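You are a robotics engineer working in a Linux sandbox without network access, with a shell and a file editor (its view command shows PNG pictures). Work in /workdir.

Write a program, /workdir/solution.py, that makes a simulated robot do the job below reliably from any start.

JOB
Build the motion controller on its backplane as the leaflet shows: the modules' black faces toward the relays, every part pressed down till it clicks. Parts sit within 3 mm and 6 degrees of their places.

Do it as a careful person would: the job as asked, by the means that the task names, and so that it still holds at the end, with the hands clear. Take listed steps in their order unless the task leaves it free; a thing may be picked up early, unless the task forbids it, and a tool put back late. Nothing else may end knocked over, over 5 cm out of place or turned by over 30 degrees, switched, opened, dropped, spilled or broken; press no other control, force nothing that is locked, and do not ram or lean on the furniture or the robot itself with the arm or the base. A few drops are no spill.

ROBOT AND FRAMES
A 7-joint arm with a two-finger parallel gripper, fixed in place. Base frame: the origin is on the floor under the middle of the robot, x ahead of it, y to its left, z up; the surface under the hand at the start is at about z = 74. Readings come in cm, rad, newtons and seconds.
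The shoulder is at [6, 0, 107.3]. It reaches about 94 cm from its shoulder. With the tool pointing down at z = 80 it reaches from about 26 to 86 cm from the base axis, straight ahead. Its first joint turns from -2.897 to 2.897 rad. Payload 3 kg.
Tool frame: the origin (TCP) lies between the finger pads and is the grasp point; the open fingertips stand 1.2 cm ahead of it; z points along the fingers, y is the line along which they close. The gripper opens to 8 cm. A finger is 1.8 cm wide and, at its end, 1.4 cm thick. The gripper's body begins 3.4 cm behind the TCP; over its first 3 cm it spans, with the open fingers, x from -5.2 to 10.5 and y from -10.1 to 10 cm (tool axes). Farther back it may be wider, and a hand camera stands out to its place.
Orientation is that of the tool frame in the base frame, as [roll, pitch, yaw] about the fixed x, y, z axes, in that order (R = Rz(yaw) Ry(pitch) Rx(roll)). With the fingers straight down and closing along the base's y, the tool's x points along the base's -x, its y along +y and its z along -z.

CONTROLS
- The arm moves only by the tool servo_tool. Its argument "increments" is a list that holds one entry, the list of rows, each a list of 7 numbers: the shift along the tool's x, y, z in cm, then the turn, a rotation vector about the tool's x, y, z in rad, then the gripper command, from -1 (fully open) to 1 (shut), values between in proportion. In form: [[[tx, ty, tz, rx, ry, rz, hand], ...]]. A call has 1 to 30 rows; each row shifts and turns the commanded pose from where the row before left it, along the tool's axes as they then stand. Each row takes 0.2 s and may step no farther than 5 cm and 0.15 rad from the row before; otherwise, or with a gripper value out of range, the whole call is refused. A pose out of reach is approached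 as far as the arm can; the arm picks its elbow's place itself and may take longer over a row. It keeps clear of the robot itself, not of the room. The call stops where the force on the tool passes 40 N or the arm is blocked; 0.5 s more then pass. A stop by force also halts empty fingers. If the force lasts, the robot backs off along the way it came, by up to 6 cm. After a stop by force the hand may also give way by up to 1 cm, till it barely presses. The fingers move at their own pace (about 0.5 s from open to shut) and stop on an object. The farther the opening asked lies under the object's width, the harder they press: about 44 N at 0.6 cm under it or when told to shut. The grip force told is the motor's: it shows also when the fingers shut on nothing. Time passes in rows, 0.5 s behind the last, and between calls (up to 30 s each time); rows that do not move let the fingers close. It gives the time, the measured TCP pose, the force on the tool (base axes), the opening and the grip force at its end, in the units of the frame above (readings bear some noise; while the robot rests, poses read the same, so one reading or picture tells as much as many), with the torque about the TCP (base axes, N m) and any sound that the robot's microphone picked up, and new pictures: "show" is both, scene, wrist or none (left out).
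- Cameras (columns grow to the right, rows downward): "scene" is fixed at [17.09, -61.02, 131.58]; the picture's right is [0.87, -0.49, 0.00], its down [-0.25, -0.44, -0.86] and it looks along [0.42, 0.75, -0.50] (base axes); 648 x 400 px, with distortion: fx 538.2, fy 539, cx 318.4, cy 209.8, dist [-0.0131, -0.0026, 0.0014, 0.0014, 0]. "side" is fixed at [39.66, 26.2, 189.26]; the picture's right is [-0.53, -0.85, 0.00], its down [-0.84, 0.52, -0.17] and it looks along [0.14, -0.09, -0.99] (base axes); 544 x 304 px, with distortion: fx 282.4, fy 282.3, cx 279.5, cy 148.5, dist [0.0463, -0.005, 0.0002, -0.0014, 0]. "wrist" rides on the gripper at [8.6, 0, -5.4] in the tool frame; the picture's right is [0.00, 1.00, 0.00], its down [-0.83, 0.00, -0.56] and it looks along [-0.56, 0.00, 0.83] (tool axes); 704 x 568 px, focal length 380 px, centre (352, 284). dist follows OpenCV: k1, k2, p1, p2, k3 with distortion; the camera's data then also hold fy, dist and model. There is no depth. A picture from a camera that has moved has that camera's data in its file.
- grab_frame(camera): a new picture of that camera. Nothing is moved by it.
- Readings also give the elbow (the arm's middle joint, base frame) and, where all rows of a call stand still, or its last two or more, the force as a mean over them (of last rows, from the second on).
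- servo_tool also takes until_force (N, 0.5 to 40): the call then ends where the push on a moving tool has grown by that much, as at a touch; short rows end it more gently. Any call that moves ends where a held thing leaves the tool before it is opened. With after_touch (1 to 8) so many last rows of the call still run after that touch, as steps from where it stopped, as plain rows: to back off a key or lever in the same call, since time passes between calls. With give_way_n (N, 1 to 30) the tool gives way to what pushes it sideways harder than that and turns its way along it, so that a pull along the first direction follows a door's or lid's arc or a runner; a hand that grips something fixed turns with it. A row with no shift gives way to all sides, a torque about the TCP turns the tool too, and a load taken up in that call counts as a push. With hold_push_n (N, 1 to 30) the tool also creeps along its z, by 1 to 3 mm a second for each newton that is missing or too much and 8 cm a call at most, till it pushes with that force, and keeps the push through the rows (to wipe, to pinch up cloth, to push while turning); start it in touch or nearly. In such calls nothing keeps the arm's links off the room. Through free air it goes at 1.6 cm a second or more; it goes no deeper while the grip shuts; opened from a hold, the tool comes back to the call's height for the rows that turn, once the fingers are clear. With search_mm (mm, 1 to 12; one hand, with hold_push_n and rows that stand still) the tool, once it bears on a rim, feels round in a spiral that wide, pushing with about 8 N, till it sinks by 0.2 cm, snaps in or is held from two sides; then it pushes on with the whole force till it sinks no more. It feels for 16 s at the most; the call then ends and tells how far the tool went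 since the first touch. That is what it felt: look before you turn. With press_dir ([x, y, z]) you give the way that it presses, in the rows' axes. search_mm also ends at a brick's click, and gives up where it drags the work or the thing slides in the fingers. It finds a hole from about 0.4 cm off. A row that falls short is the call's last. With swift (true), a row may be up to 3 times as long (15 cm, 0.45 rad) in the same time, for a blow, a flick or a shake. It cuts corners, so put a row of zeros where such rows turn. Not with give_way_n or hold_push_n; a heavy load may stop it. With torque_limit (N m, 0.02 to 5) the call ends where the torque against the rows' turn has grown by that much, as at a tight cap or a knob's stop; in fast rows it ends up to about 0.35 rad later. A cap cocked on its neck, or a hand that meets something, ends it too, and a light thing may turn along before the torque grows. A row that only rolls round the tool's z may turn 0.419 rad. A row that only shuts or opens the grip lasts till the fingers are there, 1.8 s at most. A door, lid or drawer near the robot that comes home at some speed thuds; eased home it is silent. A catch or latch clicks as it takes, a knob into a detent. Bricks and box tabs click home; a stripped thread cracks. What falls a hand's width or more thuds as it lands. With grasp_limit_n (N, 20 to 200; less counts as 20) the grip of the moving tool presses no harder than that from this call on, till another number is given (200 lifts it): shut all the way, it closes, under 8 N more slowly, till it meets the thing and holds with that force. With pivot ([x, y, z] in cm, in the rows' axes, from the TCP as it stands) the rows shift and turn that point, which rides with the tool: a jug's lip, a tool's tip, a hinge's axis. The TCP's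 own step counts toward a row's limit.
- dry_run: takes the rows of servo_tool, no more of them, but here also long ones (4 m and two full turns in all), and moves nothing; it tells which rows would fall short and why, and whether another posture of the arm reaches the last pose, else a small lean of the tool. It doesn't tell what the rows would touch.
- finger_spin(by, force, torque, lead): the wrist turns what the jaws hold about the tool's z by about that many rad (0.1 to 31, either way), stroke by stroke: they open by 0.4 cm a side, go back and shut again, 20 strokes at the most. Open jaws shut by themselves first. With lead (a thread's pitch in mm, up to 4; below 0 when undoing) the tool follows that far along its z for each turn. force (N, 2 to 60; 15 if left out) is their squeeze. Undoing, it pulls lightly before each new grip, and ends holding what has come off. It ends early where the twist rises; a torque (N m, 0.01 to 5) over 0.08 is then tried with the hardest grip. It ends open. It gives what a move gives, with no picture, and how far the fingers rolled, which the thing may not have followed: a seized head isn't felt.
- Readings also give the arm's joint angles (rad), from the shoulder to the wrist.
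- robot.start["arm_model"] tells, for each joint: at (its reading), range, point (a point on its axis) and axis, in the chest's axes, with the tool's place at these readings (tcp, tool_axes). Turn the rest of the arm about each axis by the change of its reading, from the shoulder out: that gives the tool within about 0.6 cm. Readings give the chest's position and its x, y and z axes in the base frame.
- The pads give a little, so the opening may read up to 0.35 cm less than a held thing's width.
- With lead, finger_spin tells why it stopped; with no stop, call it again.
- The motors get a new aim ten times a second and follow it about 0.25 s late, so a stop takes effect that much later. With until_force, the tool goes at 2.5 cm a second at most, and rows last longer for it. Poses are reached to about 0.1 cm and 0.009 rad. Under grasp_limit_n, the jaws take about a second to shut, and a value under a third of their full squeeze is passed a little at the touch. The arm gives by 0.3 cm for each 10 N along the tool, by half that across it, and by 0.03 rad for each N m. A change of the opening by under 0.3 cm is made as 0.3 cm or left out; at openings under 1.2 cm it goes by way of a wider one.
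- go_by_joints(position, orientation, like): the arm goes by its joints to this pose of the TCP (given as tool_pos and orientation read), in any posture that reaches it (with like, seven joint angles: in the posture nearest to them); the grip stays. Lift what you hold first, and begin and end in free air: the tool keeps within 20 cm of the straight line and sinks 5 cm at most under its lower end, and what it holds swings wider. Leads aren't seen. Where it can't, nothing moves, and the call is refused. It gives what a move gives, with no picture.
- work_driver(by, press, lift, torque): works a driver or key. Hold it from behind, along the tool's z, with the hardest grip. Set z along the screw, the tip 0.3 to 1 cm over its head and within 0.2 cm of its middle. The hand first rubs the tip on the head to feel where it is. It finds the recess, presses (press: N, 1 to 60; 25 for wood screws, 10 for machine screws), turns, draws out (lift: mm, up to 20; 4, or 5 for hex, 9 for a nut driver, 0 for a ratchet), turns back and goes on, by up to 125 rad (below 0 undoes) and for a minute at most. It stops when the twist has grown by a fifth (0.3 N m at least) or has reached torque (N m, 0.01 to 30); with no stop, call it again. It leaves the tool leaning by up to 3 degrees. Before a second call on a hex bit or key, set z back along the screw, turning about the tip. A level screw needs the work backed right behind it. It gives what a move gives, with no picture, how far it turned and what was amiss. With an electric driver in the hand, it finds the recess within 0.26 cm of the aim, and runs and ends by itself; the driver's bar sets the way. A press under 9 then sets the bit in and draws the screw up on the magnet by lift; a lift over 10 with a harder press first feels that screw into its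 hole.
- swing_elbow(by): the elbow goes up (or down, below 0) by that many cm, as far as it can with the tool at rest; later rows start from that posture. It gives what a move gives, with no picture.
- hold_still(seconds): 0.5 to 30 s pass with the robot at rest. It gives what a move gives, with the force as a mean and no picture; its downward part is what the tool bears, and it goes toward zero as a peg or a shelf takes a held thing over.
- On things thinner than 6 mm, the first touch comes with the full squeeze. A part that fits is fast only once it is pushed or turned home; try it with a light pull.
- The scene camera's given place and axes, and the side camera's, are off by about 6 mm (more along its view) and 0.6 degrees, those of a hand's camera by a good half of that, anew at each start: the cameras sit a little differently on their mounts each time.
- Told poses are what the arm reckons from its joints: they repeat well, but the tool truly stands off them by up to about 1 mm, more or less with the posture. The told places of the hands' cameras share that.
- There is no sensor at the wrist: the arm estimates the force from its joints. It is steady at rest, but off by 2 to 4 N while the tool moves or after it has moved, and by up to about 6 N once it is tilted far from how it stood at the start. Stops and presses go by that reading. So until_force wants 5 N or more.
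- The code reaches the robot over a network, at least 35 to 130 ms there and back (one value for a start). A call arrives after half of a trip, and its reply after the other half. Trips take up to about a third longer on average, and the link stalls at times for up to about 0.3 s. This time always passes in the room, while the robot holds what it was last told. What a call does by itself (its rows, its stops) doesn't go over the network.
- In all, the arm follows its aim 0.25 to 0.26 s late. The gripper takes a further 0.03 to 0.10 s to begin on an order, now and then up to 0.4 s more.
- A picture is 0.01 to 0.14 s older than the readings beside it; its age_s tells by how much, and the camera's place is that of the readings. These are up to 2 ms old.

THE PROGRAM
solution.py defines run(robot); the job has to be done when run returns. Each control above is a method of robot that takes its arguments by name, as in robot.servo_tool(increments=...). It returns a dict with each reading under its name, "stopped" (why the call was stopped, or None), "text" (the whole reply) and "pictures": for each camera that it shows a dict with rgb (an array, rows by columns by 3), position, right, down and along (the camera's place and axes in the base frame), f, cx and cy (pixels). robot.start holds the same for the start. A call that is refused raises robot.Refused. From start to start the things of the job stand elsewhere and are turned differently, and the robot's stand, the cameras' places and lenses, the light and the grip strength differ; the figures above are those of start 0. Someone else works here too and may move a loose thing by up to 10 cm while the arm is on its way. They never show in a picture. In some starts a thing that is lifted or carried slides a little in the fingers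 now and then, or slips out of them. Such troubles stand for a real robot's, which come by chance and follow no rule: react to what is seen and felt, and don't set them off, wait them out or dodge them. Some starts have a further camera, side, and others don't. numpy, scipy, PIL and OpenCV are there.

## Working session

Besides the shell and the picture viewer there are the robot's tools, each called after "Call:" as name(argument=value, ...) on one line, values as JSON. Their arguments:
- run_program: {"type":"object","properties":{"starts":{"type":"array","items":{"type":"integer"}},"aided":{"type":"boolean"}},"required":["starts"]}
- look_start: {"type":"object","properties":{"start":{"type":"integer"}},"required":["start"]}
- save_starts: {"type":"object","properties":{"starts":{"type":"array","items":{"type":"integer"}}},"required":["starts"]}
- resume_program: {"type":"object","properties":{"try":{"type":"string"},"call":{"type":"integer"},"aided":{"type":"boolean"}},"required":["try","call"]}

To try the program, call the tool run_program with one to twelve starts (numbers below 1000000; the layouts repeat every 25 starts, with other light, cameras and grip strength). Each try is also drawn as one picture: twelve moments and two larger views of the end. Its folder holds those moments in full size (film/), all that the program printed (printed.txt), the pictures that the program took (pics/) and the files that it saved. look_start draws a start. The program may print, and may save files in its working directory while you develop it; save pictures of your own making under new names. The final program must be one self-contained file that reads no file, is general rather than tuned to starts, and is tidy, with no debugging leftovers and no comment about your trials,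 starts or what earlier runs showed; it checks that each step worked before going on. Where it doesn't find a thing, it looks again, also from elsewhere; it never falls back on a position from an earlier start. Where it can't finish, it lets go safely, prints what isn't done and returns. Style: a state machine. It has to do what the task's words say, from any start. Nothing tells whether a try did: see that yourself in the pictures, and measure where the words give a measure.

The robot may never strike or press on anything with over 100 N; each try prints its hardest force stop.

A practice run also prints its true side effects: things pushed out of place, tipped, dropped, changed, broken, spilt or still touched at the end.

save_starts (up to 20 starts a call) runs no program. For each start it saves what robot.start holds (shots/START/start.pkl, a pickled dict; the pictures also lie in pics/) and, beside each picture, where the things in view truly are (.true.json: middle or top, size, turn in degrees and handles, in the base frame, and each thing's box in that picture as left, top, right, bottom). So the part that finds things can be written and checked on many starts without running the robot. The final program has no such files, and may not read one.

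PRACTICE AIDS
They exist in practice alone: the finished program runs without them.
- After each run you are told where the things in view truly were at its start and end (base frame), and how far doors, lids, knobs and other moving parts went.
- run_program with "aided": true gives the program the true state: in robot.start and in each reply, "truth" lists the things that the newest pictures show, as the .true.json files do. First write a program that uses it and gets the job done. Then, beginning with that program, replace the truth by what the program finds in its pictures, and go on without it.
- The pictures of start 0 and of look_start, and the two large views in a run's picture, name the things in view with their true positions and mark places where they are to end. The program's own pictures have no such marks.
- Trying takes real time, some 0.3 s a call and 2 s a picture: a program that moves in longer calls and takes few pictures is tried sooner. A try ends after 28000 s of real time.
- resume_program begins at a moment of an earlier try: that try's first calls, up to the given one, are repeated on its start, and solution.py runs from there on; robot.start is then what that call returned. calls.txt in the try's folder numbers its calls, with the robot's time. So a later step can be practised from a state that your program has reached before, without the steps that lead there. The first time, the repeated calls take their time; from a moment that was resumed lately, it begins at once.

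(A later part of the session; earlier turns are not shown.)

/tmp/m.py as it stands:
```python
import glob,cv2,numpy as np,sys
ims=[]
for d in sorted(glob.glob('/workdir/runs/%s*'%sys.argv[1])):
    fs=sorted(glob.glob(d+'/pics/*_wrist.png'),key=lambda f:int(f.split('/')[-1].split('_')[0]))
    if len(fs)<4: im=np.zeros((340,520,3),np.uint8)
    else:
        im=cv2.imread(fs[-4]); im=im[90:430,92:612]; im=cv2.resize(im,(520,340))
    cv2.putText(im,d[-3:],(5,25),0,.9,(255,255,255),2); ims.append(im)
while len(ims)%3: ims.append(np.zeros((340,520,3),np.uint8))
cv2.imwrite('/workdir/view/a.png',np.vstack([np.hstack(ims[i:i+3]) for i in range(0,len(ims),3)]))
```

Call:
run_program(starts=[188,189,190,191,192,193,194,195,196,197,198,199])

```text
start 188: the program ran to its end; ended at 1724 s after 825 calls; force stops 0; side effects: none; picture: runs/044_start188/film.png
truly, at the start (base frame, cm): supply module middle [58.4, 29.9, 75.9], turned 9.0 degrees; processor module middle [39.3, 29.2, 76.2], turned -90.0 degrees; input module middle [59.4, 43.5, 75.2], turned -147.0 degrees; output module middle [81.3, -20.6, 75.2], turned -6.0 degrees; safety module middle [70.4, 26.1, 75.2], turned -5.0 degrees; axis module middle [61.0, -16.7, 75.5], turned 72.0 degrees; terminal block middle [79.8, 34.1, 74.7], turned -82.0 degrees; memory block middle [70.3, 40.2, 74.7], turned 155.0 degrees; terminal block middle [51.3, 35.0, 74.7], turned -25.0 degrees; terminal block middle [34.3, 12.2, 74.7], turned -89.0 degrees; terminal block middle [50.1, -17.5, 74.7], turned 143.0 degrees; terminal block middle [68.5, -13.3, 74.7], turned 47.0 degrees; plug-in relay middle [69.1, 9.8, 76.1], turned 163.0 degrees; plug-in relay middle [69.3, 17.4, 75.1], turned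 -91.0 degrees; plug-in relay middle [44.7, 39.9, 75.1], turned 25.0 degrees; fuse carrier middle [41.9, 4.6, 74.7], turned 151.0 degrees
truly, at the end (base frame, cm): supply module middle [58.7, 21.8, 78.2], turned -90.0 degrees; processor module middle [58.7, 16.7, 78.2], turned -90.0 degrees; input module middle [58.7, 12.3, 78.2], turned -90.0 degrees; output module middle [58.7, 8.9, 78.2], turned -91.0 degrees; safety module middle [58.7, 5.5, 78.2], turned -90.0 degrees; axis module middle [58.7, 1.8, 78.2], turned -90.0 degrees; terminal block middle [58.7, 21.8, 82.0], turned -90.0 degrees; memory block middle [58.7, 16.7, 82.0], turned -90.0 degrees; terminal block middle [58.7, 12.3, 82.0], turned -89.0 degrees; terminal block middle [58.7, 8.9, 82.0], turned 90.0 degrees; terminal block middle [58.7, 5.5, 82.0], turned -90.0 degrees; terminal block middle [58.7, 1.8, 82.0], turned -90.0 degrees; plug-in relay middle [50.7, 12.8, 77.0], turned 90.0 degrees; plug-in relay middle [50.7, 22.0, 77.0], turned -90.0 degrees; plug-in relay middle [50.7, 17.4, 77.0], turned -90.0 degrees; fuse carrier middle [50.7, 6.8, 76.3], turned -90.0 degrees
All parts are in their seats.

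start 189: the program ran to its end; ended at 2154 s after 1053 calls; force stops 0; side effects: none; picture: runs/044_start189/film.png
truly, at the start (base frame, cm): supply module middle [71.9, 40.9, 75.9], turned -62.0 degrees; processor module middle [68.4, 28.0, 76.2], turned -105.0 degrees; input module middle [59.1, 23.7, 75.2], turned -109.0 degrees; output module middle [34.3, -6.5, 75.2], turned 73.0 degrees; safety module middle [67.3, -20.6, 75.2], turned 149.0 degrees; axis module middle [54.8, -22.4, 75.5], turned 67.0 degrees; terminal block middle [71.6, 8.8, 74.7], turned 146.0 degrees; memory block middle [71.2, 0.0, 74.7], turned -97.0 degrees; terminal block middle [54.0, 48.1, 74.7], turned 169.0 degrees; terminal block middle [66.0, -32.6, 74.7], turned -65.0 degrees; terminal block middle [45.2, -21.6, 74.7], turned 29.0 degrees; terminal block middle [72.1, -13.0, 74.7], turned 15.0 degrees; plug-in relay middle [39.6, 12.4, 75.1], turned 73.0 degrees; plug-in relay middle [41.4, 20.7, 75.1], turned 40.0 degrees; plug-in relay middle [39.7, 2.9, 75.1], turned -164.0 degrees; fuse carrier middle [75.5, -38.6, 74.7], turned 138.0 degrees
truly, at the end (base frame, cm): supply module middle [58.7, 11.8, 78.2], turned -90.0 degrees; processor module middle [58.7, 6.7, 78.2], turned -90.0 degrees; input module middle [58.7, 2.3, 78.2], turned -90.0 degrees; output module middle [58.7, -1.1, 78.2], turned -90.0 degrees; safety module middle [58.7, -4.5, 78.2], turned -90.0 degrees; axis module middle [58.7, -8.2, 78.2], turned -90.0 degrees; terminal block middle [58.7, 11.8, 82.0], turned 90.0 degrees; memory block middle [58.7, 6.7, 82.0], turned -90.0 degrees; terminal block middle [58.7, 2.3, 82.0], turned -90.0 degrees; terminal block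 middle [58.7, -1.1, 82.0], turned 90.0 degrees; terminal block middle [58.7, -4.5, 82.0], turned -90.0 degrees; terminal block middle [58.7, -8.2, 82.0], turned 90.0 degrees; plug-in relay middle [50.7, 7.4, 77.0], turned -89.0 degrees; plug-in relay middle [50.7, 12.0, 77.0], turned 90.0 degrees; plug-in relay middle [50.7, 2.8, 77.0], turned -90.0 degrees; fuse carrier middle [50.7, -7.7, 76.4], turned -90.0 degrees
All parts are in their seats.

start 190: the program ran to its end; ended at 1638 s after 817 calls; force stops 0; side effects: none; picture: runs/044_start190/film.png
truly, at the start (base frame, cm): supply module middle [70.5, -29.2, 75.9], turned 92.0 degrees; processor module middle [68.6, 5.8, 76.2], turned 88.0 degrees; input module middle [38.3, 4.1, 75.2], turned 3.0 degrees; output module middle [33.6, -27.3, 75.2], turned 147.0 degrees; safety module middle [69.0, -50.8, 75.2], turned 151.0 degrees; axis module middle [57.4, -44.4, 75.5], turned -145.0 degrees; terminal block middle [67.7, -21.5, 74.7], turned -92.0 degrees; memory block middle [70.4, -13.2, 74.7], turned 57.0 degrees; terminal block middle [54.2, 17.8, 74.7], turned 98.0 degrees; terminal block middle [35.1, -36.7, 74.7], turned -60.0 degrees; terminal block middle [37.0, -44.2, 74.7], turned 169.0 degrees; terminal block middle [60.1, -52.2, 74.7], turned -148.0 degrees; plug-in relay middle [43.7, -30.8, 75.1], turned -179.0 degrees; plug-in relay middle [47.7, -2.7, 75.1], turned 152.0 degrees; plug-in relay middle [56.1, -0.5, 75.1], turned 1.0 degrees; fuse carrier middle [45.4, -46.3, 74.7], turned -1.0 degrees
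truly, at the end (base frame, cm): supply module middle [58.7, -13.2, 78.2], turned -90.0 degrees; processor module middle [58.7, -18.3, 78.2], turned -90.0 degrees; input module middle [58.7, -22.7, 78.2], turned -90.0 degrees; output module middle [58.7, -26.1, 78.2], turned -90.0 degrees; safety module middle [58.7, -29.5, 78.2], turned -90.0 degrees; axis module middle [58.7, -33.2, 78.2], turned -90.0 degrees; terminal block middle [58.7, -13.2, 82.0], turned -90.0 degrees; memory block middle [58.7, -18.3, 82.0], turned -90.0 degrees; terminal block middle [58.7, -22.7, 82.0], turned -91.0 degrees; terminal block middle [58.7, -26.1, 82.0], turned -90.0 degrees; terminal block middle [58.7, -29.5, 82.0], turned -91.0 degrees; terminal block middle [58.7, -33.2, 82.0], turned -90.0 degrees; plug-in relay middle [50.7, -17.6, 77.0], turned -89.0 degrees; plug-in relay middle [50.7, -22.2, 77.0], turned -90.0 degrees; plug-in relay middle [50.7, -13.0, 77.0], turned -90.0 degrees; fuse carrier middle [50.7, -32.8, 76.3], turned -89.0 degrees
All parts are in their seats.

start 191: the program ran to its end; ended at 1768 s after 900 calls; force stops 0; side effects: none; picture: runs/044_start191/film.png
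truly, at the start (base frame, cm): supply module middle [73.4, 10.9, 75.9], turned -82.0 degrees; processor module middle [56.4, 7.0, 76.2], turned 38.0 degrees; input module middle [46.6, 19.6, 75.2], turned 102.0 degrees; output module middle [46.9, -19.9, 75.2], turned 66.0 degrees; safety module middle [56.2, -46.0, 75.2], turned -97.0 degrees; axis module middle [76.5, -35.3, 75.5], turned -59.0 degrees; terminal block middle [77.8, 1.1, 74.7], turned 16.0 degrees; memory block middle [41.8, -11.0, 74.7], turned -37.0 degrees; terminal block middle [76.1, -8.9, 74.7], turned 141.0 degrees; terminal block middle [58.8, -1.3, 74.7], turned 20.0 degrees; terminal block middle [65.2, -59.8, 74.7], turned 120.0 degrees; terminal block middle [69.9, -43.5, 74.7], turned -75.0 degrees; plug-in relay middle [53.5, -36.6, 75.1], turned 81.0 degrees; plug-in relay middle [74.4, -16.4, 75.1], turned 168.0 degrees; plug-in relay middle [60.5, 17.0, 75.1], turned 40.0 degrees; fuse carrier middle [74.5, -21.9, 74.7], turned 49.0 degrees
truly, at the end (base frame, cm): supply module middle [63.7, -8.2, 78.2], turned -90.0 degrees; processor module middle [63.7, -13.3, 78.2], turned -90.0 degrees; input module middle [63.7, -17.7, 78.2], turned -90.0 degrees; output module middle [63.7, -21.1, 78.2], turned -90.0 degrees; safety module middle [63.7, -24.5, 78.2], turned -90.0 degrees; axis module middle [63.7, -28.2, 78.2], turned -90.0 degrees; terminal block middle [63.7, -8.2, 82.0], turned -90.0 degrees; memory block middle [63.7, -13.3, 82.0], turned -90.0 degrees; terminal block middle [63.7, -17.7, 82.0], turned -90.0 degrees; terminal block middle [63.7, -21.1, 82.0], turned -90.0 degrees; terminal block middle [63.7, -24.5, 82.0], turned 90.0 degrees; terminal block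 middle [63.7, -28.2, 82.0], turned -90.0 degrees; plug-in relay middle [55.7, -12.6, 77.0], turned 90.0 degrees; plug-in relay middle [55.7, -17.2, 77.0], turned -90.0 degrees; plug-in relay middle [55.7, -8.0, 77.0], turned 90.0 degrees; fuse carrier middle [55.7, -27.8, 76.3], turned 90.0 degrees
All parts are in their seats.

start 192: the program ran to its end; ended at 1770 s after 842 calls; force stops 0; side effects: none; picture: runs/044_start192/film.png
truly, at the start (base frame, cm): supply module middle [71.2, 35.0, 75.9], turned -1.0 degrees; processor module middle [74.4, 19.1, 76.2], turned -110.0 degrees; input module middle [59.8, 47.5, 75.2], turned 34.0 degrees; output module middle [49.8, -11.2, 75.2], turned -20.0 degrees; safety module middle [43.6, 5.2, 75.2], turned 144.0 degrees; axis module middle [72.9, -17.5, 75.5], turned -121.0 degrees; terminal block middle [56.6, 29.8, 74.7], turned -139.0 degrees; memory block middle [43.5, 20.3, 74.7], turned 36.0 degrees; terminal block middle [50.6, 39.1, 74.7], turned 121.0 degrees; terminal block middle [77.2, -1.0, 74.7], turned -60.0 degrees; terminal block middle [75.9, -6.5, 74.7], turned -114.0 degrees; terminal block middle [63.1, -15.9, 74.7], turned 34.0 degrees; plug-in relay middle [77.7, 28.7, 75.1], turned -1.0 degrees; plug-in relay middle [69.9, 26.9, 75.1], turned 148.0 degrees; plug-in relay middle [50.3, 12.6, 75.1], turned 109.0 degrees; fuse carrier middle [56.7, -25.8, 74.7], turned -52.0 degrees
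truly, at the end (base frame, cm): supply module middle [63.7, 16.8, 78.2], turned -90.0 degrees; processor module middle [63.7, 11.7, 78.2], turned -90.0 degrees; input module middle [63.7, 7.3, 78.2], turned -90.0 degrees; output module middle [63.7, 3.9, 78.2], turned -90.0 degrees; safety module middle [63.7, 0.5, 78.2], turned -90.0 degrees; axis module middle [63.7, -3.2, 78.2], turned -90.0 degrees; terminal block middle [63.7, 16.8, 82.0], turned -90.0 degrees; memory block middle [63.7, 11.7, 82.0], turned -90.0 degrees; terminal block middle [63.7, 7.3, 82.0], turned -90.0 degrees; terminal block middle [63.7, 3.9, 82.0], turned -91.0 degrees; terminal block middle [63.7, 0.5, 82.0], turned -90.0 degrees; terminal block middle [63.7, -3.2, 82.0], turned -90.0 degrees; plug-in relay middle [55.7, 12.4, 77.0], turned 90.0 degrees; plug-in relay middle [55.7, 17.0, 77.0], turned -90.0 degrees; plug-in relay middle [55.7, 7.8, 77.0], turned -90.0 degrees; fuse carrier middle [55.7, 1.8, 76.3], turned -90.0 degrees
All parts are in their seats.

start 193: the program ran to its end; ended at 1931 s after 957 calls; force stops 0; side effects: none; picture: runs/044_start193/film.png
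truly, at the start (base frame, cm): supply module middle [63.2, 52.4, 75.9], turned 98.0 degrees; processor module middle [50.1, 17.7, 76.2], turned -133.0 degrees; input module middle [60.8, 64.4, 75.2], turned -49.0 degrees; output module middle [67.7, -9.4, 75.2], turned -156.0 degrees; safety module middle [66.3, -18.9, 75.2], turned -33.0 degrees; axis module middle [45.7, 3.2, 75.5], turned 26.0 degrees; terminal block middle [79.2, 10.4, 74.7], turned 14.0 degrees; memory block middle [79.5, 16.7, 74.7], turned 43.0 degrees; terminal block middle [77.4, 25.5, 74.7], turned -67.0 degrees; terminal block middle [68.4, -0.8, 74.7], turned 9.0 degrees; terminal block middle [90.2, -13.7, 74.7], turned 82.0 degrees; terminal block middle [78.8, -13.6, 74.7], turned 93.0 degrees; plug-in relay middle [57.6, 42.3, 75.1], turned -112.0 degrees; plug-in relay middle [80.6, 37.7, 75.1], turned 82.0 degrees; plug-in relay middle [47.5, 34.6, 75.1], turned 65.0 degrees; fuse carrier middle [49.7, -7.1, 74.7], turned 46.0 degrees
truly, at the end (base frame, cm): supply module middle [68.7, 31.8, 78.2], turned -90.0 degrees; processor module middle [68.7, 26.7, 78.2], turned -90.0 degrees; input module middle [68.7, 22.3, 78.2], turned -90.0 degrees; output module middle [68.7, 18.9, 78.2], turned -90.0 degrees; safety module middle [68.7, 15.5, 78.2], turned -90.0 degrees; axis module middle [68.7, 11.8, 78.2], turned -90.0 degrees; terminal block middle [68.7, 31.8, 82.0], turned -90.0 degrees; memory block middle [68.7, 26.7, 82.0], turned -90.0 degrees; terminal block middle [68.7, 22.3, 82.0], turned -89.0 degrees; terminal block middle [68.7, 18.9, 82.0], turned -89.0 degrees; terminal block middle [68.7, 15.5, 82.0], turned 90.0 degrees; terminal block middle [68.7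, 11.8, 82.0], turned 90.0 degrees; plug-in relay middle [60.7, 27.4, 77.0], turned -90.0 degrees; plug-in relay middle [60.7, 22.8, 77.0], turned -90.0 degrees; plug-in relay middle [60.7, 32.0, 77.0], turned 90.0 degrees; fuse carrier middle [60.7, 12.2, 76.3], turned 90.0 degrees
All parts are in their seats.

start 194: the program ran to its end; ended at 1632 s after 833 calls; force stops 0; side effects: none; picture: runs/044_start194/film.png
truly, at the start (base frame, cm): supply module middle [44.3, 56.5, 75.9], turned -19.0 degrees; processor module middle [48.7, 24.2, 76.2], turned 39.0 degrees; input module middle [23.9, 65.4, 75.2], turned -8.0 degrees; output module middle [62.3, 8.1, 75.2], turned -178.0 degrees; safety module middle [76.4, 12.7, 75.2], turned -114.0 degrees; axis module middle [82.9, 19.4, 75.5], turned -26.0 degrees; terminal block middle [43.4, 67.3, 74.7], turned -50.0 degrees; memory block middle [61.6, 55.5, 74.7], turned -12.0 degrees; terminal block middle [41.8, 43.1, 74.7], turned 76.0 degrees; terminal block middle [92.3, 11.5, 74.7], turned 88.0 degrees; terminal block middle [73.4, 38.7, 74.7], turned -99.0 degrees; terminal block middle [82.2, 32.4, 74.7], turned 96.0 degrees; plug-in relay middle [55.9, 19.6, 75.1], turned -13.0 degrees; plug-in relay middle [20.3, 43.4, 75.1], turned 42.0 degrees; plug-in relay middle [38.6, 37.0, 75.1], turned 29.0 degrees; fuse carrier middle [74.7, 21.7, 74.7], turned -45.0 degrees
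truly, at the end (base frame, cm): supply module middle [54.4, 42.8, 78.2], turned -45.0 degrees; processor module middle [58.0, 39.2, 78.2], turned -45.0 degrees; input module middle [61.1, 36.1, 78.2], turned -45.0 degrees; output module middle [63.5, 33.7, 78.2], turned -45.0 degrees; safety module middle [65.9, 31.3, 78.2], turned -46.0 degrees; axis module middle [68.5, 28.6, 78.2], turned -45.0 degrees; terminal block middle [54.4, 42.8, 82.0], turned -45.0 degrees; memory block middle [58.0, 39.2, 82.0], turned -45.0 degrees; terminal block middle [61.1, 36.1, 82.0], turned 135.0 degrees; terminal block middle [63.5, 33.7, 82.0], turned -45.0 degrees; terminal block middle [65.9, 31.3, 82.0], turned -45.0 degrees; terminal block middle [68.5, 28.6, 82.0], turned -45.0 degrees; plug-in relay middle [55.1, 30.7, 77.0], turned -45.0 degrees; plug-in relay middle [48.6, 37.3, 77.0], turned 135.0 degrees; plug-in relay middle [51.9, 34.0, 77.0], turned 135.0 degrees; fuse carrier middle [62.6, 23.3, 76.3], turned -45.0 degrees
All parts are in their seats.

start 195: the program ran to its end; ended at 1772 s after 861 calls; force stops 0; side effects: none; picture: runs/044_start195/film.png
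truly, at the start (base frame, cm): supply module middle [74.2, 20.4, 75.9], turned 91.0 degrees; processor module middle [57.4, 49.8, 76.2], turned -143.0 degrees; input module middle [43.7, 41.2, 75.2], turned 126.0 degrees; output module middle [66.6, -22.0, 75.2], turned -45.0 degrees; safety module middle [54.5, -18.0, 75.2], turned -128.0 degrees; axis module middle [63.1, -8.1, 75.5], turned 110.0 degrees; terminal block middle [65.7, 37.0, 74.7], turned -128.0 degrees; memory block middle [54.4, 36.9, 74.7], turned 101.0 degrees; terminal block middle [44.4, 22.4, 74.7], turned 68.0 degrees; terminal block middle [75.1, -15.5, 74.7], turned 18.0 degrees; terminal block middle [76.4, 11.6, 74.7], turned -122.0 degrees; terminal block middle [48.0, -0.3, 74.7], turned 20.0 degrees; plug-in relay middle [44.2, 58.6, 75.1], turned 70.0 degrees; plug-in relay middle [38.7, 17.6, 75.1], turned 109.0 degrees; plug-in relay middle [72.7, 39.6, 75.1], turned -13.0 degrees; fuse carrier middle [41.0, -9.6, 74.7], turned -71.0 degrees
truly, at the end (base frame, cm): supply module middle [63.7, 26.8, 78.2], turned -90.0 degrees; processor module middle [63.7, 21.7, 78.2], turned -90.0 degrees; input module middle [63.7, 17.3, 78.2], turned -90.0 degrees; output module middle [63.7, 13.9, 78.2], turned -90.0 degrees; safety module middle [63.7, 10.5, 78.2], turned -90.0 degrees; axis module middle [63.7, 6.8, 78.2], turned -90.0 degrees; terminal block middle [63.7, 26.8, 82.0], turned -90.0 degrees; memory block middle [63.7, 21.7, 82.0], turned -90.0 degrees; terminal block middle [63.7, 17.3, 82.0], turned 90.0 degrees; terminal block middle [63.7, 13.9, 82.0], turned -90.0 degrees; terminal block middle [63.7, 10.5, 82.0], turned -90.0 degrees; terminal block middle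 [63.7, 6.8, 82.0], turned 90.0 degrees; plug-in relay middle [55.7, 17.8, 77.0], turned 90.0 degrees; plug-in relay middle [55.7, 27.0, 77.0], turned -89.0 degrees; plug-in relay middle [55.7, 22.4, 77.0], turned -90.0 degrees; fuse carrier middle [55.7, 7.2, 76.3], turned -90.0 degrees
All parts are in their seats.

start 196: the program ran to its end; ended at 1676 s after 814 calls; force stops 0; side effects: none; picture: runs/044_start196/film.png
truly, at the start (base frame, cm): supply module middle [43.5, 18.5, 75.9], turned 113.0 degrees; processor module middle [60.6, 42.0, 76.2], turned 138.0 degrees; input module middle [75.4, 15.3, 75.2], turned -15.0 degrees; output module middle [84.3, -3.7, 75.2], turned 139.0 degrees; safety module middle [64.0, -10.2, 75.2], turned -38.0 degrees; axis module middle [63.4, -21.8, 75.5], turned -171.0 degrees; terminal block middle [36.2, 34.2, 74.7], turned 93.0 degrees; memory block middle [56.8, 54.0, 74.7], turned 109.0 degrees; terminal block middle [73.1, 28.9, 74.7], turned 1.0 degrees; terminal block middle [77.0, -15.0, 74.7], turned -59.0 degrees; terminal block middle [33.1, -1.6, 74.7], turned -102.0 degrees; terminal block middle [51.5, -4.2, 74.7], turned -171.0 degrees; plug-in relay middle [45.9, 35.4, 75.1], turned 138.0 degrees; plug-in relay middle [70.5, 37.2, 75.1], turned 52.0 degrees; plug-in relay middle [71.2, 49.9, 75.1], turned 74.0 degrees; fuse carrier middle [45.1, 7.6, 74.7], turned 102.0 degrees
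truly, at the end (base frame, cm): supply module middle [63.7, 26.8, 78.2], turned -90.0 degrees; processor module middle [63.7, 21.7, 78.2], turned -90.0 degrees; input module middle [63.7, 17.3, 78.2], turned -90.0 degrees; output module middle [63.7, 13.9, 78.2], turned -90.0 degrees; safety module middle [63.7, 10.5, 78.2], turned -90.0 degrees; axis module middle [63.7, 6.8, 78.2], turned -90.0 degrees; terminal block middle [63.7, 26.8, 82.0], turned 90.0 degrees; memory block middle [63.7, 21.7, 82.0], turned 91.0 degrees; terminal block middle [63.7, 17.3, 82.0], turned -90.0 degrees; terminal block middle [63.7, 13.9, 82.0], turned -90.0 degrees; terminal block middle [63.7, 10.5, 82.0], turned 90.0 degrees; terminal block middle [63.7, 6.8, 82.0], turned 90.0 degrees; plug-in relay middle [55.7, 27.1, 77.0], turned -90.0 degrees; plug-in relay middle [55.7, 22.4, 77.0], turned -90.0 degrees; plug-in relay middle [55.7, 17.8, 77.0], turned -90.0 degrees; fuse carrier middle [55.7, 7.2, 76.3], turned -90.0 degrees
Not seen in its seat: safety module, relay

start 197: the program ran to its end; ended at 1665 s after 822 calls; force stops 1, the hardest at 40 N; side effects: none; picture: runs/044_start197/film.png
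truly, at the start (base frame, cm): supply module middle [17.9, 53.3, 75.9], turned -15.0 degrees; processor module middle [33.8, 79.6, 76.2], turned 80.0 degrees; input module middle [26.3, 71.1, 75.2], turned -64.0 degrees; output module middle [74.3, 41.3, 75.2], turned -75.0 degrees; safety module middle [29.3, 38.9, 75.2], turned 58.0 degrees; axis module middle [61.9, 37.9, 75.5], turned -123.0 degrees; terminal block middle [39.8, 74.5, 74.7], turned -49.0 degrees; memory block middle [54.7, 63.5, 74.7], turned -120.0 degrees; terminal block middle [13.2, 83.9, 74.7], turned -136.0 degrees; terminal block middle [61.2, 58.3, 74.7], turned 82.0 degrees; terminal block middle [31.6, 49.2, 74.7], turned -155.0 degrees; terminal block middle [64.7, 24.0, 74.7], turned 163.0 degrees; plug-in relay middle [13.9, 71.1, 75.1], turned 115.0 degrees; plug-in relay middle [47.6, 68.8, 75.1], turned -130.0 degrees; plug-in relay middle [22.7, 64.4, 75.1], turned -65.0 degrees; fuse carrier middle [43.8, 29.4, 74.7], turned 145.0 degrees
truly, at the end (base frame, cm): supply module middle [40.2, 64.0, 78.2], turned -45.0 degrees; processor module middle [43.8, 60.4, 78.2], turned -45.0 degrees; input module middle [47.0, 57.3, 78.2], turned -45.0 degrees; output module middle [49.4, 54.9, 78.2], turned -45.0 degrees; safety module middle [51.8, 52.5, 78.2], turned -45.0 degrees; axis module middle [54.4, 49.9, 78.2], turned -45.0 degrees; terminal block middle [40.2, 64.0, 82.0], turned -45.0 degrees; memory block middle [43.8, 60.4, 82.0], turned -45.0 degrees; terminal block middle [47.0, 57.3, 82.0], turned -45.0 degrees; terminal block middle [49.4, 54.9, 82.0], turned -45.0 degrees; terminal block middle [51.8, 52.5, 82.0], turned 135.0 degrees; terminal block middle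 [54.4, 49.9, 82.0], turned 135.0 degrees; plug-in relay middle [40.9, 52.0, 77.0], turned -45.0 degrees; plug-in relay middle [37.7, 55.2, 77.0], turned -45.0 degrees; plug-in relay middle [34.4, 58.5, 77.0], turned -45.0 degrees; fuse carrier middle [48.4, 44.5, 76.3], turned -45.0 degrees
All parts are in their seats.

start 198: the program ran to its end; ended at 1586 s after 775 calls; force stops 1, the hardest at 40 N; side effects: none; picture: runs/044_start198/film.png
truly, at the start (base frame, cm): supply module middle [39.7, 12.4, 75.9], turned 169.0 degrees; processor module middle [65.6, 11.2, 76.2], turned 115.0 degrees; input module middle [62.6, -6.0, 75.2], turned 171.0 degrees; output module middle [50.2, -63.0, 75.2], turned -164.0 degrees; safety module middle [67.2, -52.8, 75.2], turned 34.0 degrees; axis module middle [49.3, -49.1, 75.5], turned 49.0 degrees; terminal block middle [71.0, 3.6, 74.7], turned -94.0 degrees; memory block middle [42.1, -30.8, 74.7], turned 56.0 degrees; terminal block middle [50.2, 2.2, 74.7], turned -67.0 degrees; terminal block middle [68.1, -14.1, 74.7], turned -4.0 degrees; terminal block middle [28.9, -40.4, 74.7], turned -45.0 degrees; terminal block middle [41.7, -44.9, 74.7], turned 111.0 degrees; plug-in relay middle [48.8, 12.4, 75.1], turned 159.0 degrees; plug-in relay middle [70.1, -25.3, 75.1], turned -174.0 degrees; plug-in relay middle [39.4, -4.1, 75.1], turned 43.0 degrees; fuse carrier middle [41.3, -37.3, 74.7], turned 70.0 degrees
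truly, at the end (base frame, cm): supply module middle [58.7, -18.2, 78.2], turned -90.0 degrees; processor module middle [58.7, -23.3, 78.2], turned -90.0 degrees; input module middle [58.7, -27.7, 78.2], turned -90.0 degrees; output module middle [58.7, -31.1, 78.2], turned -90.0 degrees; safety module middle [58.7, -34.5, 78.2], turned -90.0 degrees; axis module middle [58.7, -38.2, 78.2], turned -90.0 degrees; terminal block middle [58.7, -18.2, 82.0], turned -90.0 degrees; memory block middle [58.7, -23.3, 82.0], turned 90.0 degrees; terminal block middle [58.7, -27.7, 82.0], turned -90.0 degrees; terminal block middle [58.7, -31.1, 82.0], turned -89.0 degrees; terminal block middle [58.7, -34.5, 82.0], turned -90.0 degrees; terminal block middle [58.7, -38.2, 82.0], turned 90.0 degrees; plug-in relay middle [50.7, -27.2, 77.0], turned -90.0 degrees; plug-in relay middle [50.7, -22.6, 77.0], turned -90.0 degrees; plug-in relay middle [50.7, -18.0, 77.0], turned 90.0 degrees; fuse carrier middle [50.7, -33.2, 76.4], turned -90.0 degrees
All parts are in their seats.

start 199: the program ran to its end; ended at 1877 s after 927 calls; force stops 0; side effects: none; picture: runs/044_start199/film.png
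truly, at the start (base frame, cm): supply module middle [75.9, 24.6, 75.9], turned 87.0 degrees; processor module middle [61.2, 27.8, 76.2], turned 178.0 degrees; input module middle [58.2, 48.0, 75.2], turned -99.0 degrees; output module middle [39.4, -2.5, 75.2], turned -118.0 degrees; safety module middle [75.7, 10.8, 75.2], turned 37.0 degrees; axis module middle [60.9, -17.3, 75.5], turned -149.0 degrees; terminal block middle [77.4, 40.5, 74.7], turned -29.0 degrees; memory block middle [47.0, 18.8, 74.7], turned 75.0 degrees; terminal block middle [59.3, 35.7, 74.7], turned -178.0 degrees; terminal block middle [60.2, -30.5, 74.7], turned -47.0 degrees; terminal block middle [32.9, -13.2, 74.7], turned -157.0 degrees; terminal block middle [40.5, 5.3, 74.7], turned -95.0 degrees; plug-in relay middle [40.5, 19.6, 75.1], turned 157.0 degrees; plug-in relay middle [46.1, 11.9, 75.1], turned 179.0 degrees; plug-in relay middle [69.0, 36.1, 75.1], turned -21.0 degrees; fuse carrier middle [78.6, -25.9, 74.7], turned -179.0 degrees
truly, at the end (base frame, cm): supply module middle [63.7, 16.8, 78.2], turned -90.0 degrees; processor module middle [63.7, 11.7, 78.2], turned -90.0 degrees; input module middle [63.7, 7.3, 78.2], turned -90.0 degrees; output module middle [63.7, 3.9, 78.2], turned -90.0 degrees; safety module middle [63.7, 0.5, 78.2], turned -90.0 degrees; axis module middle [63.7, -3.2, 78.2], turned -90.0 degrees; terminal block middle [63.7, 16.8, 82.0], turned -90.0 degrees; memory block middle [63.7, 11.7, 82.0], turned -90.0 degrees; terminal block middle [63.7, 7.3, 82.0], turned -90.0 degrees; terminal block middle [63.7, 3.9, 82.0], turned -89.0 degrees; terminal block middle [63.7, 0.5, 82.0], turned -90.0 degrees; terminal block middle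 [63.7, -3.2, 82.0], turned 90.0 degrees; plug-in relay middle [55.7, 12.4, 77.0], turned 90.0 degrees; plug-in relay middle [55.7, 17.0, 77.0], turned -90.0 degrees; plug-in relay middle [55.7, 7.8, 77.0], turned 90.0 degrees; fuse carrier middle [55.7, 1.8, 76.3], turned 90.0 degrees
All parts are in their seats.
```

```bash
cd /workdir && cat > /tmp/e.py <<'E'
import glob,cv2,numpy as np,sys
d=glob.glob('/workdir/runs/%s'%sys.argv[1])[0]
fs=sorted(glob.glob(d+'/pics/*_wrist.png'),key=lambda f:int(f.split('/')[-1].split('_')[0]))
print(fs[-4:])
ims=[cv2.imread(f) for f in fs[-4:]]
cv2.imwrite('/workdir/view/b.png',np.vstack([np.hstack(ims[:2]),np.hstack(ims[2:])]))
E
./py /tmp/e.py 044_start196; ./py /tmp/m.py 044; ls runs/044_start196; tail -12 runs/044_start196/calls.txt | cut -c1-200; grep -n -A45 "def doubts" src/d_plan.py src/c_vision.py | cut -c1-170
```

```text
['/workdir/runs/044_start196/pics/867_wrist.png', '/workdir/runs/044_start196/pics/869_wrist.png', '/workdir/runs/044_start196/pics/872_wrist.png', '/workdir/runs/044_start196/pics/874_wrist.png']
calls.txt
film
film.png
pics
printed.txt
solution.py
803 1653.5 s servo_tool
804 1654.9 s servo_tool
805 1655.0 s grab_frame
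806 1658.2 s servo_tool
807 1658.2 s grab_frame
808 1661.1 s servo_tool
809 1661.2 s grab_frame
810 1667.8 s servo_tool
811 1669.3 s servo_tool
812 1669.4 s grab_frame
813 1675.9 s servo_tool
814 1676.0 s grab_frame
src/d_plan.py:128:    def doubts(self, part, views):
src/d_plan.py-129-        """Whether the views show that a part is not where it is thought to be."""
src/d_plan.py-130-        solids = self.solids(part)
src/d_plan.py-131-        frame, share = fit_freely(part.shape, part.pose, views, solids)
src/d_plan.py-132-        off = np.linalg.norm(moved(frame, part.shape.middle) - part.middle)
src/d_plan.py-133-        return colour_share(views, part.shape, part.pose, solids) < 0.45 or (share > 0.6 and off > 0.6)
src/d_plan.py-134-
src/d_plan.py-135-    def wrong_pose(self, part, views, play=0.3):
src/d_plan.py-136-        """The pose of a part in its seat, if it is the wrong way round or leans by more than the play."""
src/d_plan.py-137-        shape, solids, foot = part.shape, self.solids(part), part.pose @ shifted(Z * part.shape.plug)
src/d_plan.py-138-        upright = inverse(foot) @ right_way_round(shape, part.pose, views, solids, 0.1)
src/d_plan.py-139-        fits = [fit_pose(shape.edges, shape.boxes.grown(-0.02), views, foot @ pose(spin(a * X + b * Y)) @ upright,
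src/d_plan.py-140-                         foot, [0.01] * 3 + [0.1, 0.1, 0.01], [6, 4, 3, 2], solids.grown(-0.1))
src/d_plan.py-141-                for a, b in itertools.product((0, 0.1, -0.1), repeat=2)]
src/d_plan.py-142-        frame = max(fits, key=lambda fit: fit[1])[0]
src/d_plan.py-143-        off = np.linalg.norm(moved(frame, shape.corners) - moved(part.pose, shape.corners), axis=2).max()
src/d_plan.py-144-        return frame if off > play else None
src/d_plan.py-145-
src/d_plan.py-146-    def grid(self, cell):
src/d_plan.py-147-        """Points over the backplane and the table round it: [x, y, z, 3]."""
src/d_plan.py-148-        axes = np.arange(-36, 36, cell), np.arange(-26, 30, cell), np.arange(0.5, 13, cell)
src/d_plan.py-149-        return moved(self.plate, np.stack(np.meshgrid(*axes, indexing="ij"), -1))
src/d_plan.py-150-
src/d_plan.py-151-    def spots(self):
src/d_plan.py-152-        """Places that lie well inside the table's top."""
src/d_plan.py-153-        rows = len(np.arange(*TABLE_SPAN[:2], self.CELL))
src/d_plan.py-154-        top = (self.bare | (self.assembly(0).distances(moved(self.plate, self.cells)).min(0) < 3)).reshape(rows, -1)
src/d_plan.py-155-        top = cv2.morphologyEx(np.pad(top, 8).astype(np.uint8), cv2.MORPH_CLOSE, np.ones((7, 7)))
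src/d_plan.py-156-        return moved(self.plate, self.cells[cv2.erode(top, np.ones((9, 9)))[8:-8, 8:-8].ravel() > 0])
src/d_plan.py-157-
src/d_plan.py-158-    def observe(self, view):
src/d_plan.py-159-        """Brings the loose parts up to date with a view; returns those that it shows."""
src/d_plan.py-160-        cells = moved(self.plate, self.cells)
src/d_plan.py-161-        self.bare |= (view.labels_at(view.project(cells)) == TABLE) & (np.linalg.norm(cells - view.eye, axis=1) < 65)
src/d_plan.py-162-        fixed = self.assembly() + LEAFLET_BOXES.at(self.leaflet).grown(0.2)
src/d_plan.py-163-        masked = view.cover(sum((p.hull for p in self.loose if p.stray), fixed).grown(0.15))
src/d_plan.py-164-        shapes = list(dict.fromkeys(p.shape for p in self.parts if not p.seated))
src/d_plan.py-165-        sightings, shown = find_parts(view, shapes, self.plate, masked), []
src/d_plan.py-166-        for part in self.loose:
src/d_plan.py-167-            distance = np.linalg.norm(part.middle - view.eye)
src/d_plan.py-168-            if part.stray or distance > 60 or not view.inside(view.project(part.middle)):
src/d_plan.py-169-                continue
src/d_plan.py-170-            frame, agreement, sight = climb(Window(view, part.shape, part.middle, masked), part.pose, (0.08,))
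src/d_plan.py-171-            here = min(sightings, key=lambda s: np.linalg.norm(s.middle - part.middle), default=None)
src/d_plan.py-172-            if here and np.linalg.norm(here.middle - part.middle) < max(part.shape.size) / 2:
src/d_plan.py-173-                alike = part.rests_like(here)
```

View /workdir/view/b.png

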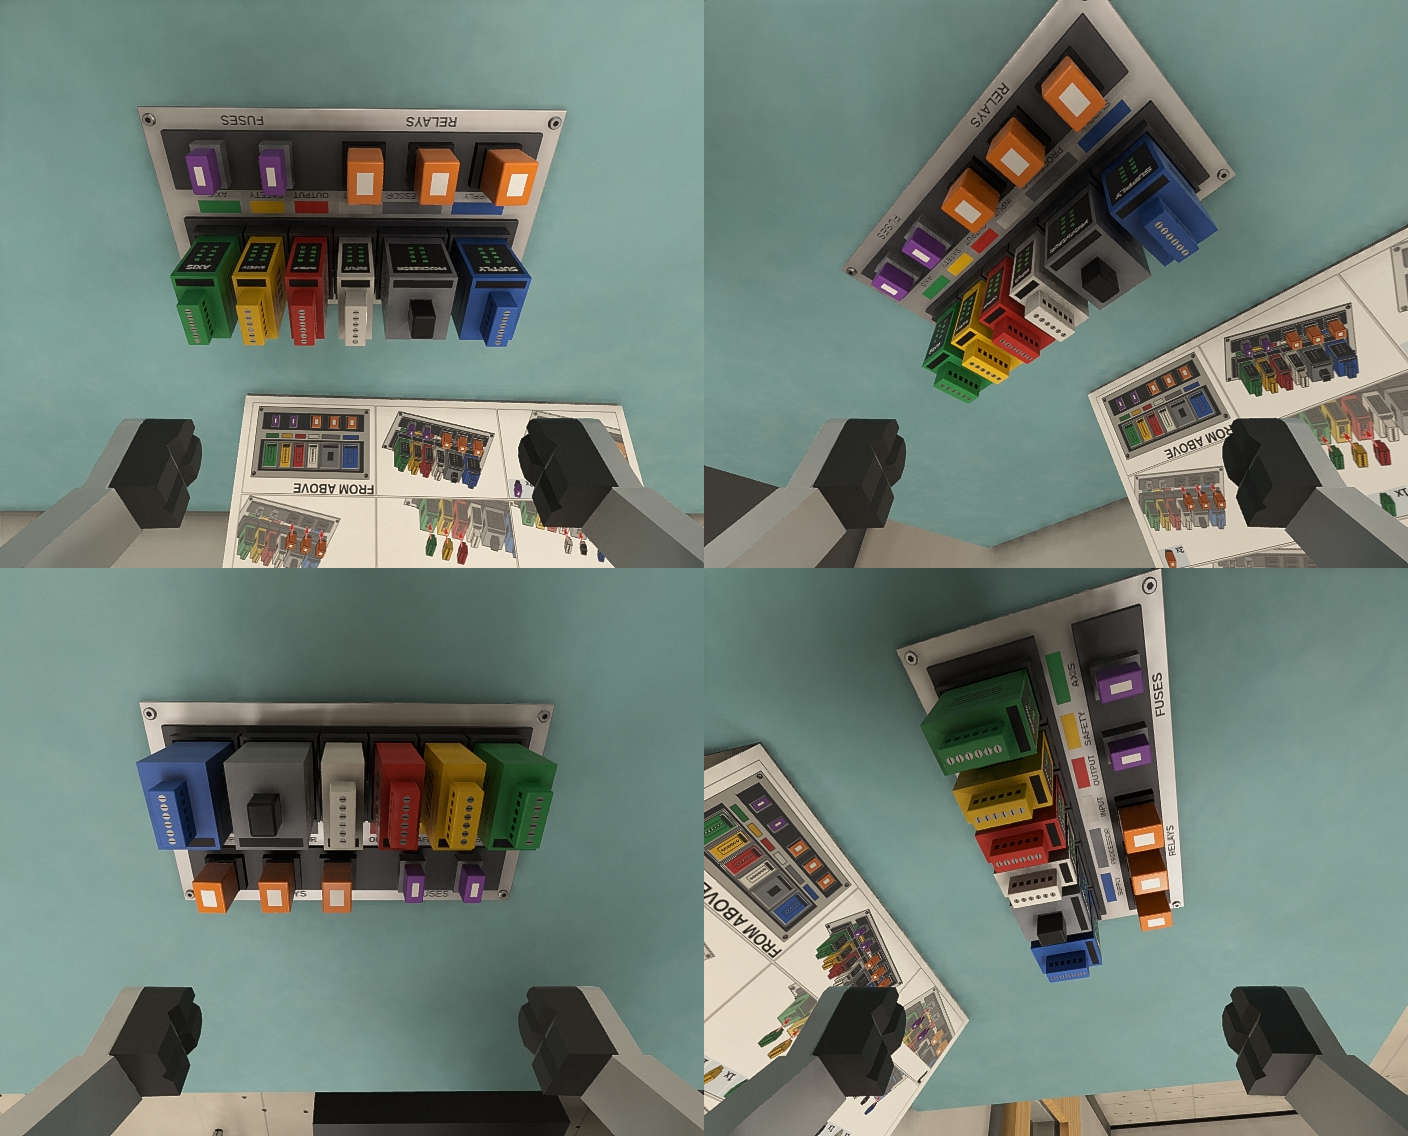

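```bash
cd /workdir && ls runs/044_start196/pics | sort -n | head -40 | tr '\n' ' '; cat runs/044_start196/pics/867_wrist.json 2>/dev/null | head -c 900; echo; cat rl.py; sed -n 1,127p src/d_plan.py
```

```text
000_scene.json 000_scene.png 000_side.json 000_side.png 000_wrist.json 000_wrist.png 003_wrist.json 003_wrist.png 006_wrist.json 006_wrist.png 008_wrist.json 008_wrist.png 011_wrist.json 011_wrist.png 013_wrist.json 013_wrist.png 016_wrist.json 016_wrist.png 018_wrist.json 018_wrist.png 021_wrist.json 021_wrist.png 023_wrist.json 023_wrist.png 026_wrist.json 026_wrist.png 028_wrist.json 028_wrist.png 031_wrist.json 031_wrist.png 033_wrist.json 033_wrist.png 037_wrist.json 037_wrist.png 040_wrist.json 040_wrist.png 043_wrist.json 043_wrist.png 045_wrist.json 045_wrist.png {"position": [47.03, 17.24, 102.88], "right": [0.0013, 1.0, -0.0028], "down": [0.8275, 0.0004, 0.5615], "along": [0.5615, -0.0031, -0.8275], "f": 380.4, "cx": 352.0, "cy": 284.0, "age_s": 0.023}
"""replay helpers for dev logs"""
from t_find import *
from vw import load
import glob
np.set_printoptions(precision=2,suppress=True,linewidth=170)
def getlog(run):
    run=glob.glob(f'/workdir/runs/{run}*')[0]
    L=pickle.load(open(run+'/log.pkl','rb')); fs=sorted(glob.glob(run+'/pics/*_wrist.png'),key=lambda f:int(f.split('/')[-1].split('_')[0]))
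    grabs=[int(x.split()[0]) for x in open(run+'/calls.txt') if 'grab_frame' in x]; by=dict(zip(grabs[::-1],fs[::-1]))
    for l in L: l['file']=by[l['call']]
    return L
def view(l,mount=None):
    T=l['tool']; p=load(l['file']); v=View(p,T@(l['mount'] if mount is None else mount),l['tint'],T,finger_boxes(l['width']).grown(.25).at(T)); v.rgb=np.asarray(p['rgb']); return v
def bench(l):
    b=Bench(74); ps,b.plate,b.leaflet,b.built,b.bare=pickle.loads(l['snap'])
    for p,(a,r,v,s,*st) in zip(b.parts,ps): p.pose,p.range,p.votes,p.seated,p.stray,p.sure=a,r,v,s,bool(st and st[0]),bool(st[1:] and st[1])
    if l['held'] is not None: b.held=b.parts[l['held']]; b.held.pose=l['tool']@inverse(l['grip'])
    return b


# ---------------------------------------------------------------------------- what is where

class Part:
    """One part of the kit and what is known of it.

    sure:   how it rests was seen from several sides, or the hand has put it so.
    stray:  it rests in some odd way, or close against something.
    range:  from how far it was last measured.
    votes:  how much speaks for each of its half turns.
    missed: the tool poses from which it could not be taken.
    """

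    def __init__(self, shape):
        self.shape, self.seated, self.sure, self.stray = shape, False, False, False
        self.pose = self.last_place = None
        self.range, self.votes = math.inf, np.zeros(4)
        self.missed = []

    @property
    def middle(self):
        return moved(self.pose, self.shape.middle)

    @property
    def hull(self):
        return self.shape.hull.at(self.pose)

    @property
    def up(self):
        """The axis of its own that points up."""
        axis = np.abs(self.pose[2, :3]).argmax()
        return np.eye(3)[axis] * np.sign(self.pose[2, axis])

    def lose(self):
        self.last_place, self.pose, self.sure, self.stray = self.middle, None, False, False
        self.range, self.votes = math.inf, np.zeros(4)

    def put_at(self, frame, stray=False):
        self.pose, self.sure, self.stray = frame, True, stray
        self.range, self.votes = math.inf, np.array([0.25, 0, 0, 0])

    def settle(self, floor):
        """Lays the pose flat on the table, if that is how it rests."""
        level = pose(spin(np.cross(self.pose[:3, :3] @ self.up, Z)) @ self.pose[:3, :3], self.middle)
        level[2, 3] = floor + np.abs(self.up) @ self.shape.size / 2
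        if abs(level[2, 3] - self.middle[2]) < 0.2 and apart(level, self.pose)[1] < 0.12:
            self.put_at(level @ shifted(-self.shape.middle))

    def rests_like(self, sighting):
        return sighting.shape is self.shape and any(apart(turn, self.pose)[1] < 0.5
                                                    for turn in half_turns(self.shape, sighting.pose))

    def fitted(self, view, frame, around=Boxes()):
        """The pose slid over the table onto the edges in a view, and the share of them that was found."""
        middle = moved(frame, self.shape.middle)
        scale = view.focal[0] / np.linalg.norm(middle - view.eye)
        return fit_pose(self.shape.edges, self.shape.boxes.grown(-0.02), [view], frame, shifted(middle),
                        [0.3, 0.3, 0, 0, 0, 0.15], [2 + scale * cm for cm in (0.25, 0.15, 0.06, 0.02)], around)

    def refine(self, view, frame, around):
        """Takes the pose from a view: by its edges, and by its marks which way round it is."""
        shape, middle = self.shape, moved(frame, self.shape.middle)
        self.range = float(np.linalg.norm(middle - view.eye))
        turns = half_turns(shape, self.fitted(view, frame, around)[0])
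        if self.pose is not None:
            angles = [apart(turn, self.pose)[1] for turn in turns]
            self.votes = 0.6 * self.votes[np.arange(4) ^ np.argmin(angles)] * (min(angles) < 0.5)
        agreements = Window(view, shape, middle, view.cover(around)).compare(turns)[0]
        self.votes += (agreements - agreements.max()) * 30 / self.range
        self.votes += [mark_contrast(view, shape, turn, around) for turn in turns]
        best = (self.votes + [0.02, 0, 0, 0]).argmax()
        self.pose, self.votes = self.fitted(view, turns[best], around)[0], self.votes[np.arange(4) ^ best]


class Bench:
    """The table with the backplane, the leaflet and the parts."""

    CELL = 2.0

    def __init__(self, floor):
        self.plate, self.leaflet = shifted(Z * floor), None
        self.steps = leaflet_steps()
        self.parts = [Part(shape) for shape, _ in self.steps]
        self.built, self.held = 0, None
        self.cells = patch(np.arange(*TABLE_SPAN[:2], self.CELL), np.arange(*TABLE_SPAN[2:], self.CELL), 0)
        self.bare = np.zeros(len(self.cells), bool)

    @property
    def floor(self):
        return self.plate[2, 3]

    @property
    def loose(self):
        return [p for p in self.parts if not p.seated and p is not self.held and p.pose is not None]

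    @property
    def missing(self):
        return [p for p in self.parts if p.pose is None]

    def seat(self, step):
        return self.plate @ self.steps[step][1]

    def assembly(self, built=None):
        """The backplane with so many parts on it."""
        return sum((self.steps[step][0].hull.at(self.seat(step))
                    for step in range(self.built if built is None else built)), PLATE_BOXES.at(self.plate))

    def fixtures(self, built=None):
        if self.leaflet is None:
            return Boxes.spanning(block(400, 400, self.floor, self.floor + LEAFLET_HEIGHT * math.cos(LEAFLET_LEAN)))
        return self.assembly(built) + LEAFLET_BOXES.at(self.leaflet).grown(0.8)

    def obstacles(self, but=None, built=None):
        return sum((p.hull for p in self.loose if p is not but), self.fixtures(built))

    def scenery(self, but=None):
        """All that is known, in detail: boxes, each set with its look.  Grey tops count as light."""
        looks = [(boxes.at(self.plate), look) for boxes, look in [(TABLE_SLAB, TABLE), *PLATE_LOOKS]]
        looks += [(boxes.at(part.pose), WHITE if look == GREY else look)
                  for part in self.parts if part.seated and part is not but for boxes, look in part.shape.looks]
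        looks += [(part.hull.grown(0.15), UNSEEN) for part in self.loose if part is not but]
        return looks + [(LEAFLET_BOXES.at(self.leaflet).grown(0.3), UNSEEN)]

    def solids(self, but=None):
        return sum((boxes for boxes, _ in self.scenery(but)), Boxes())
```

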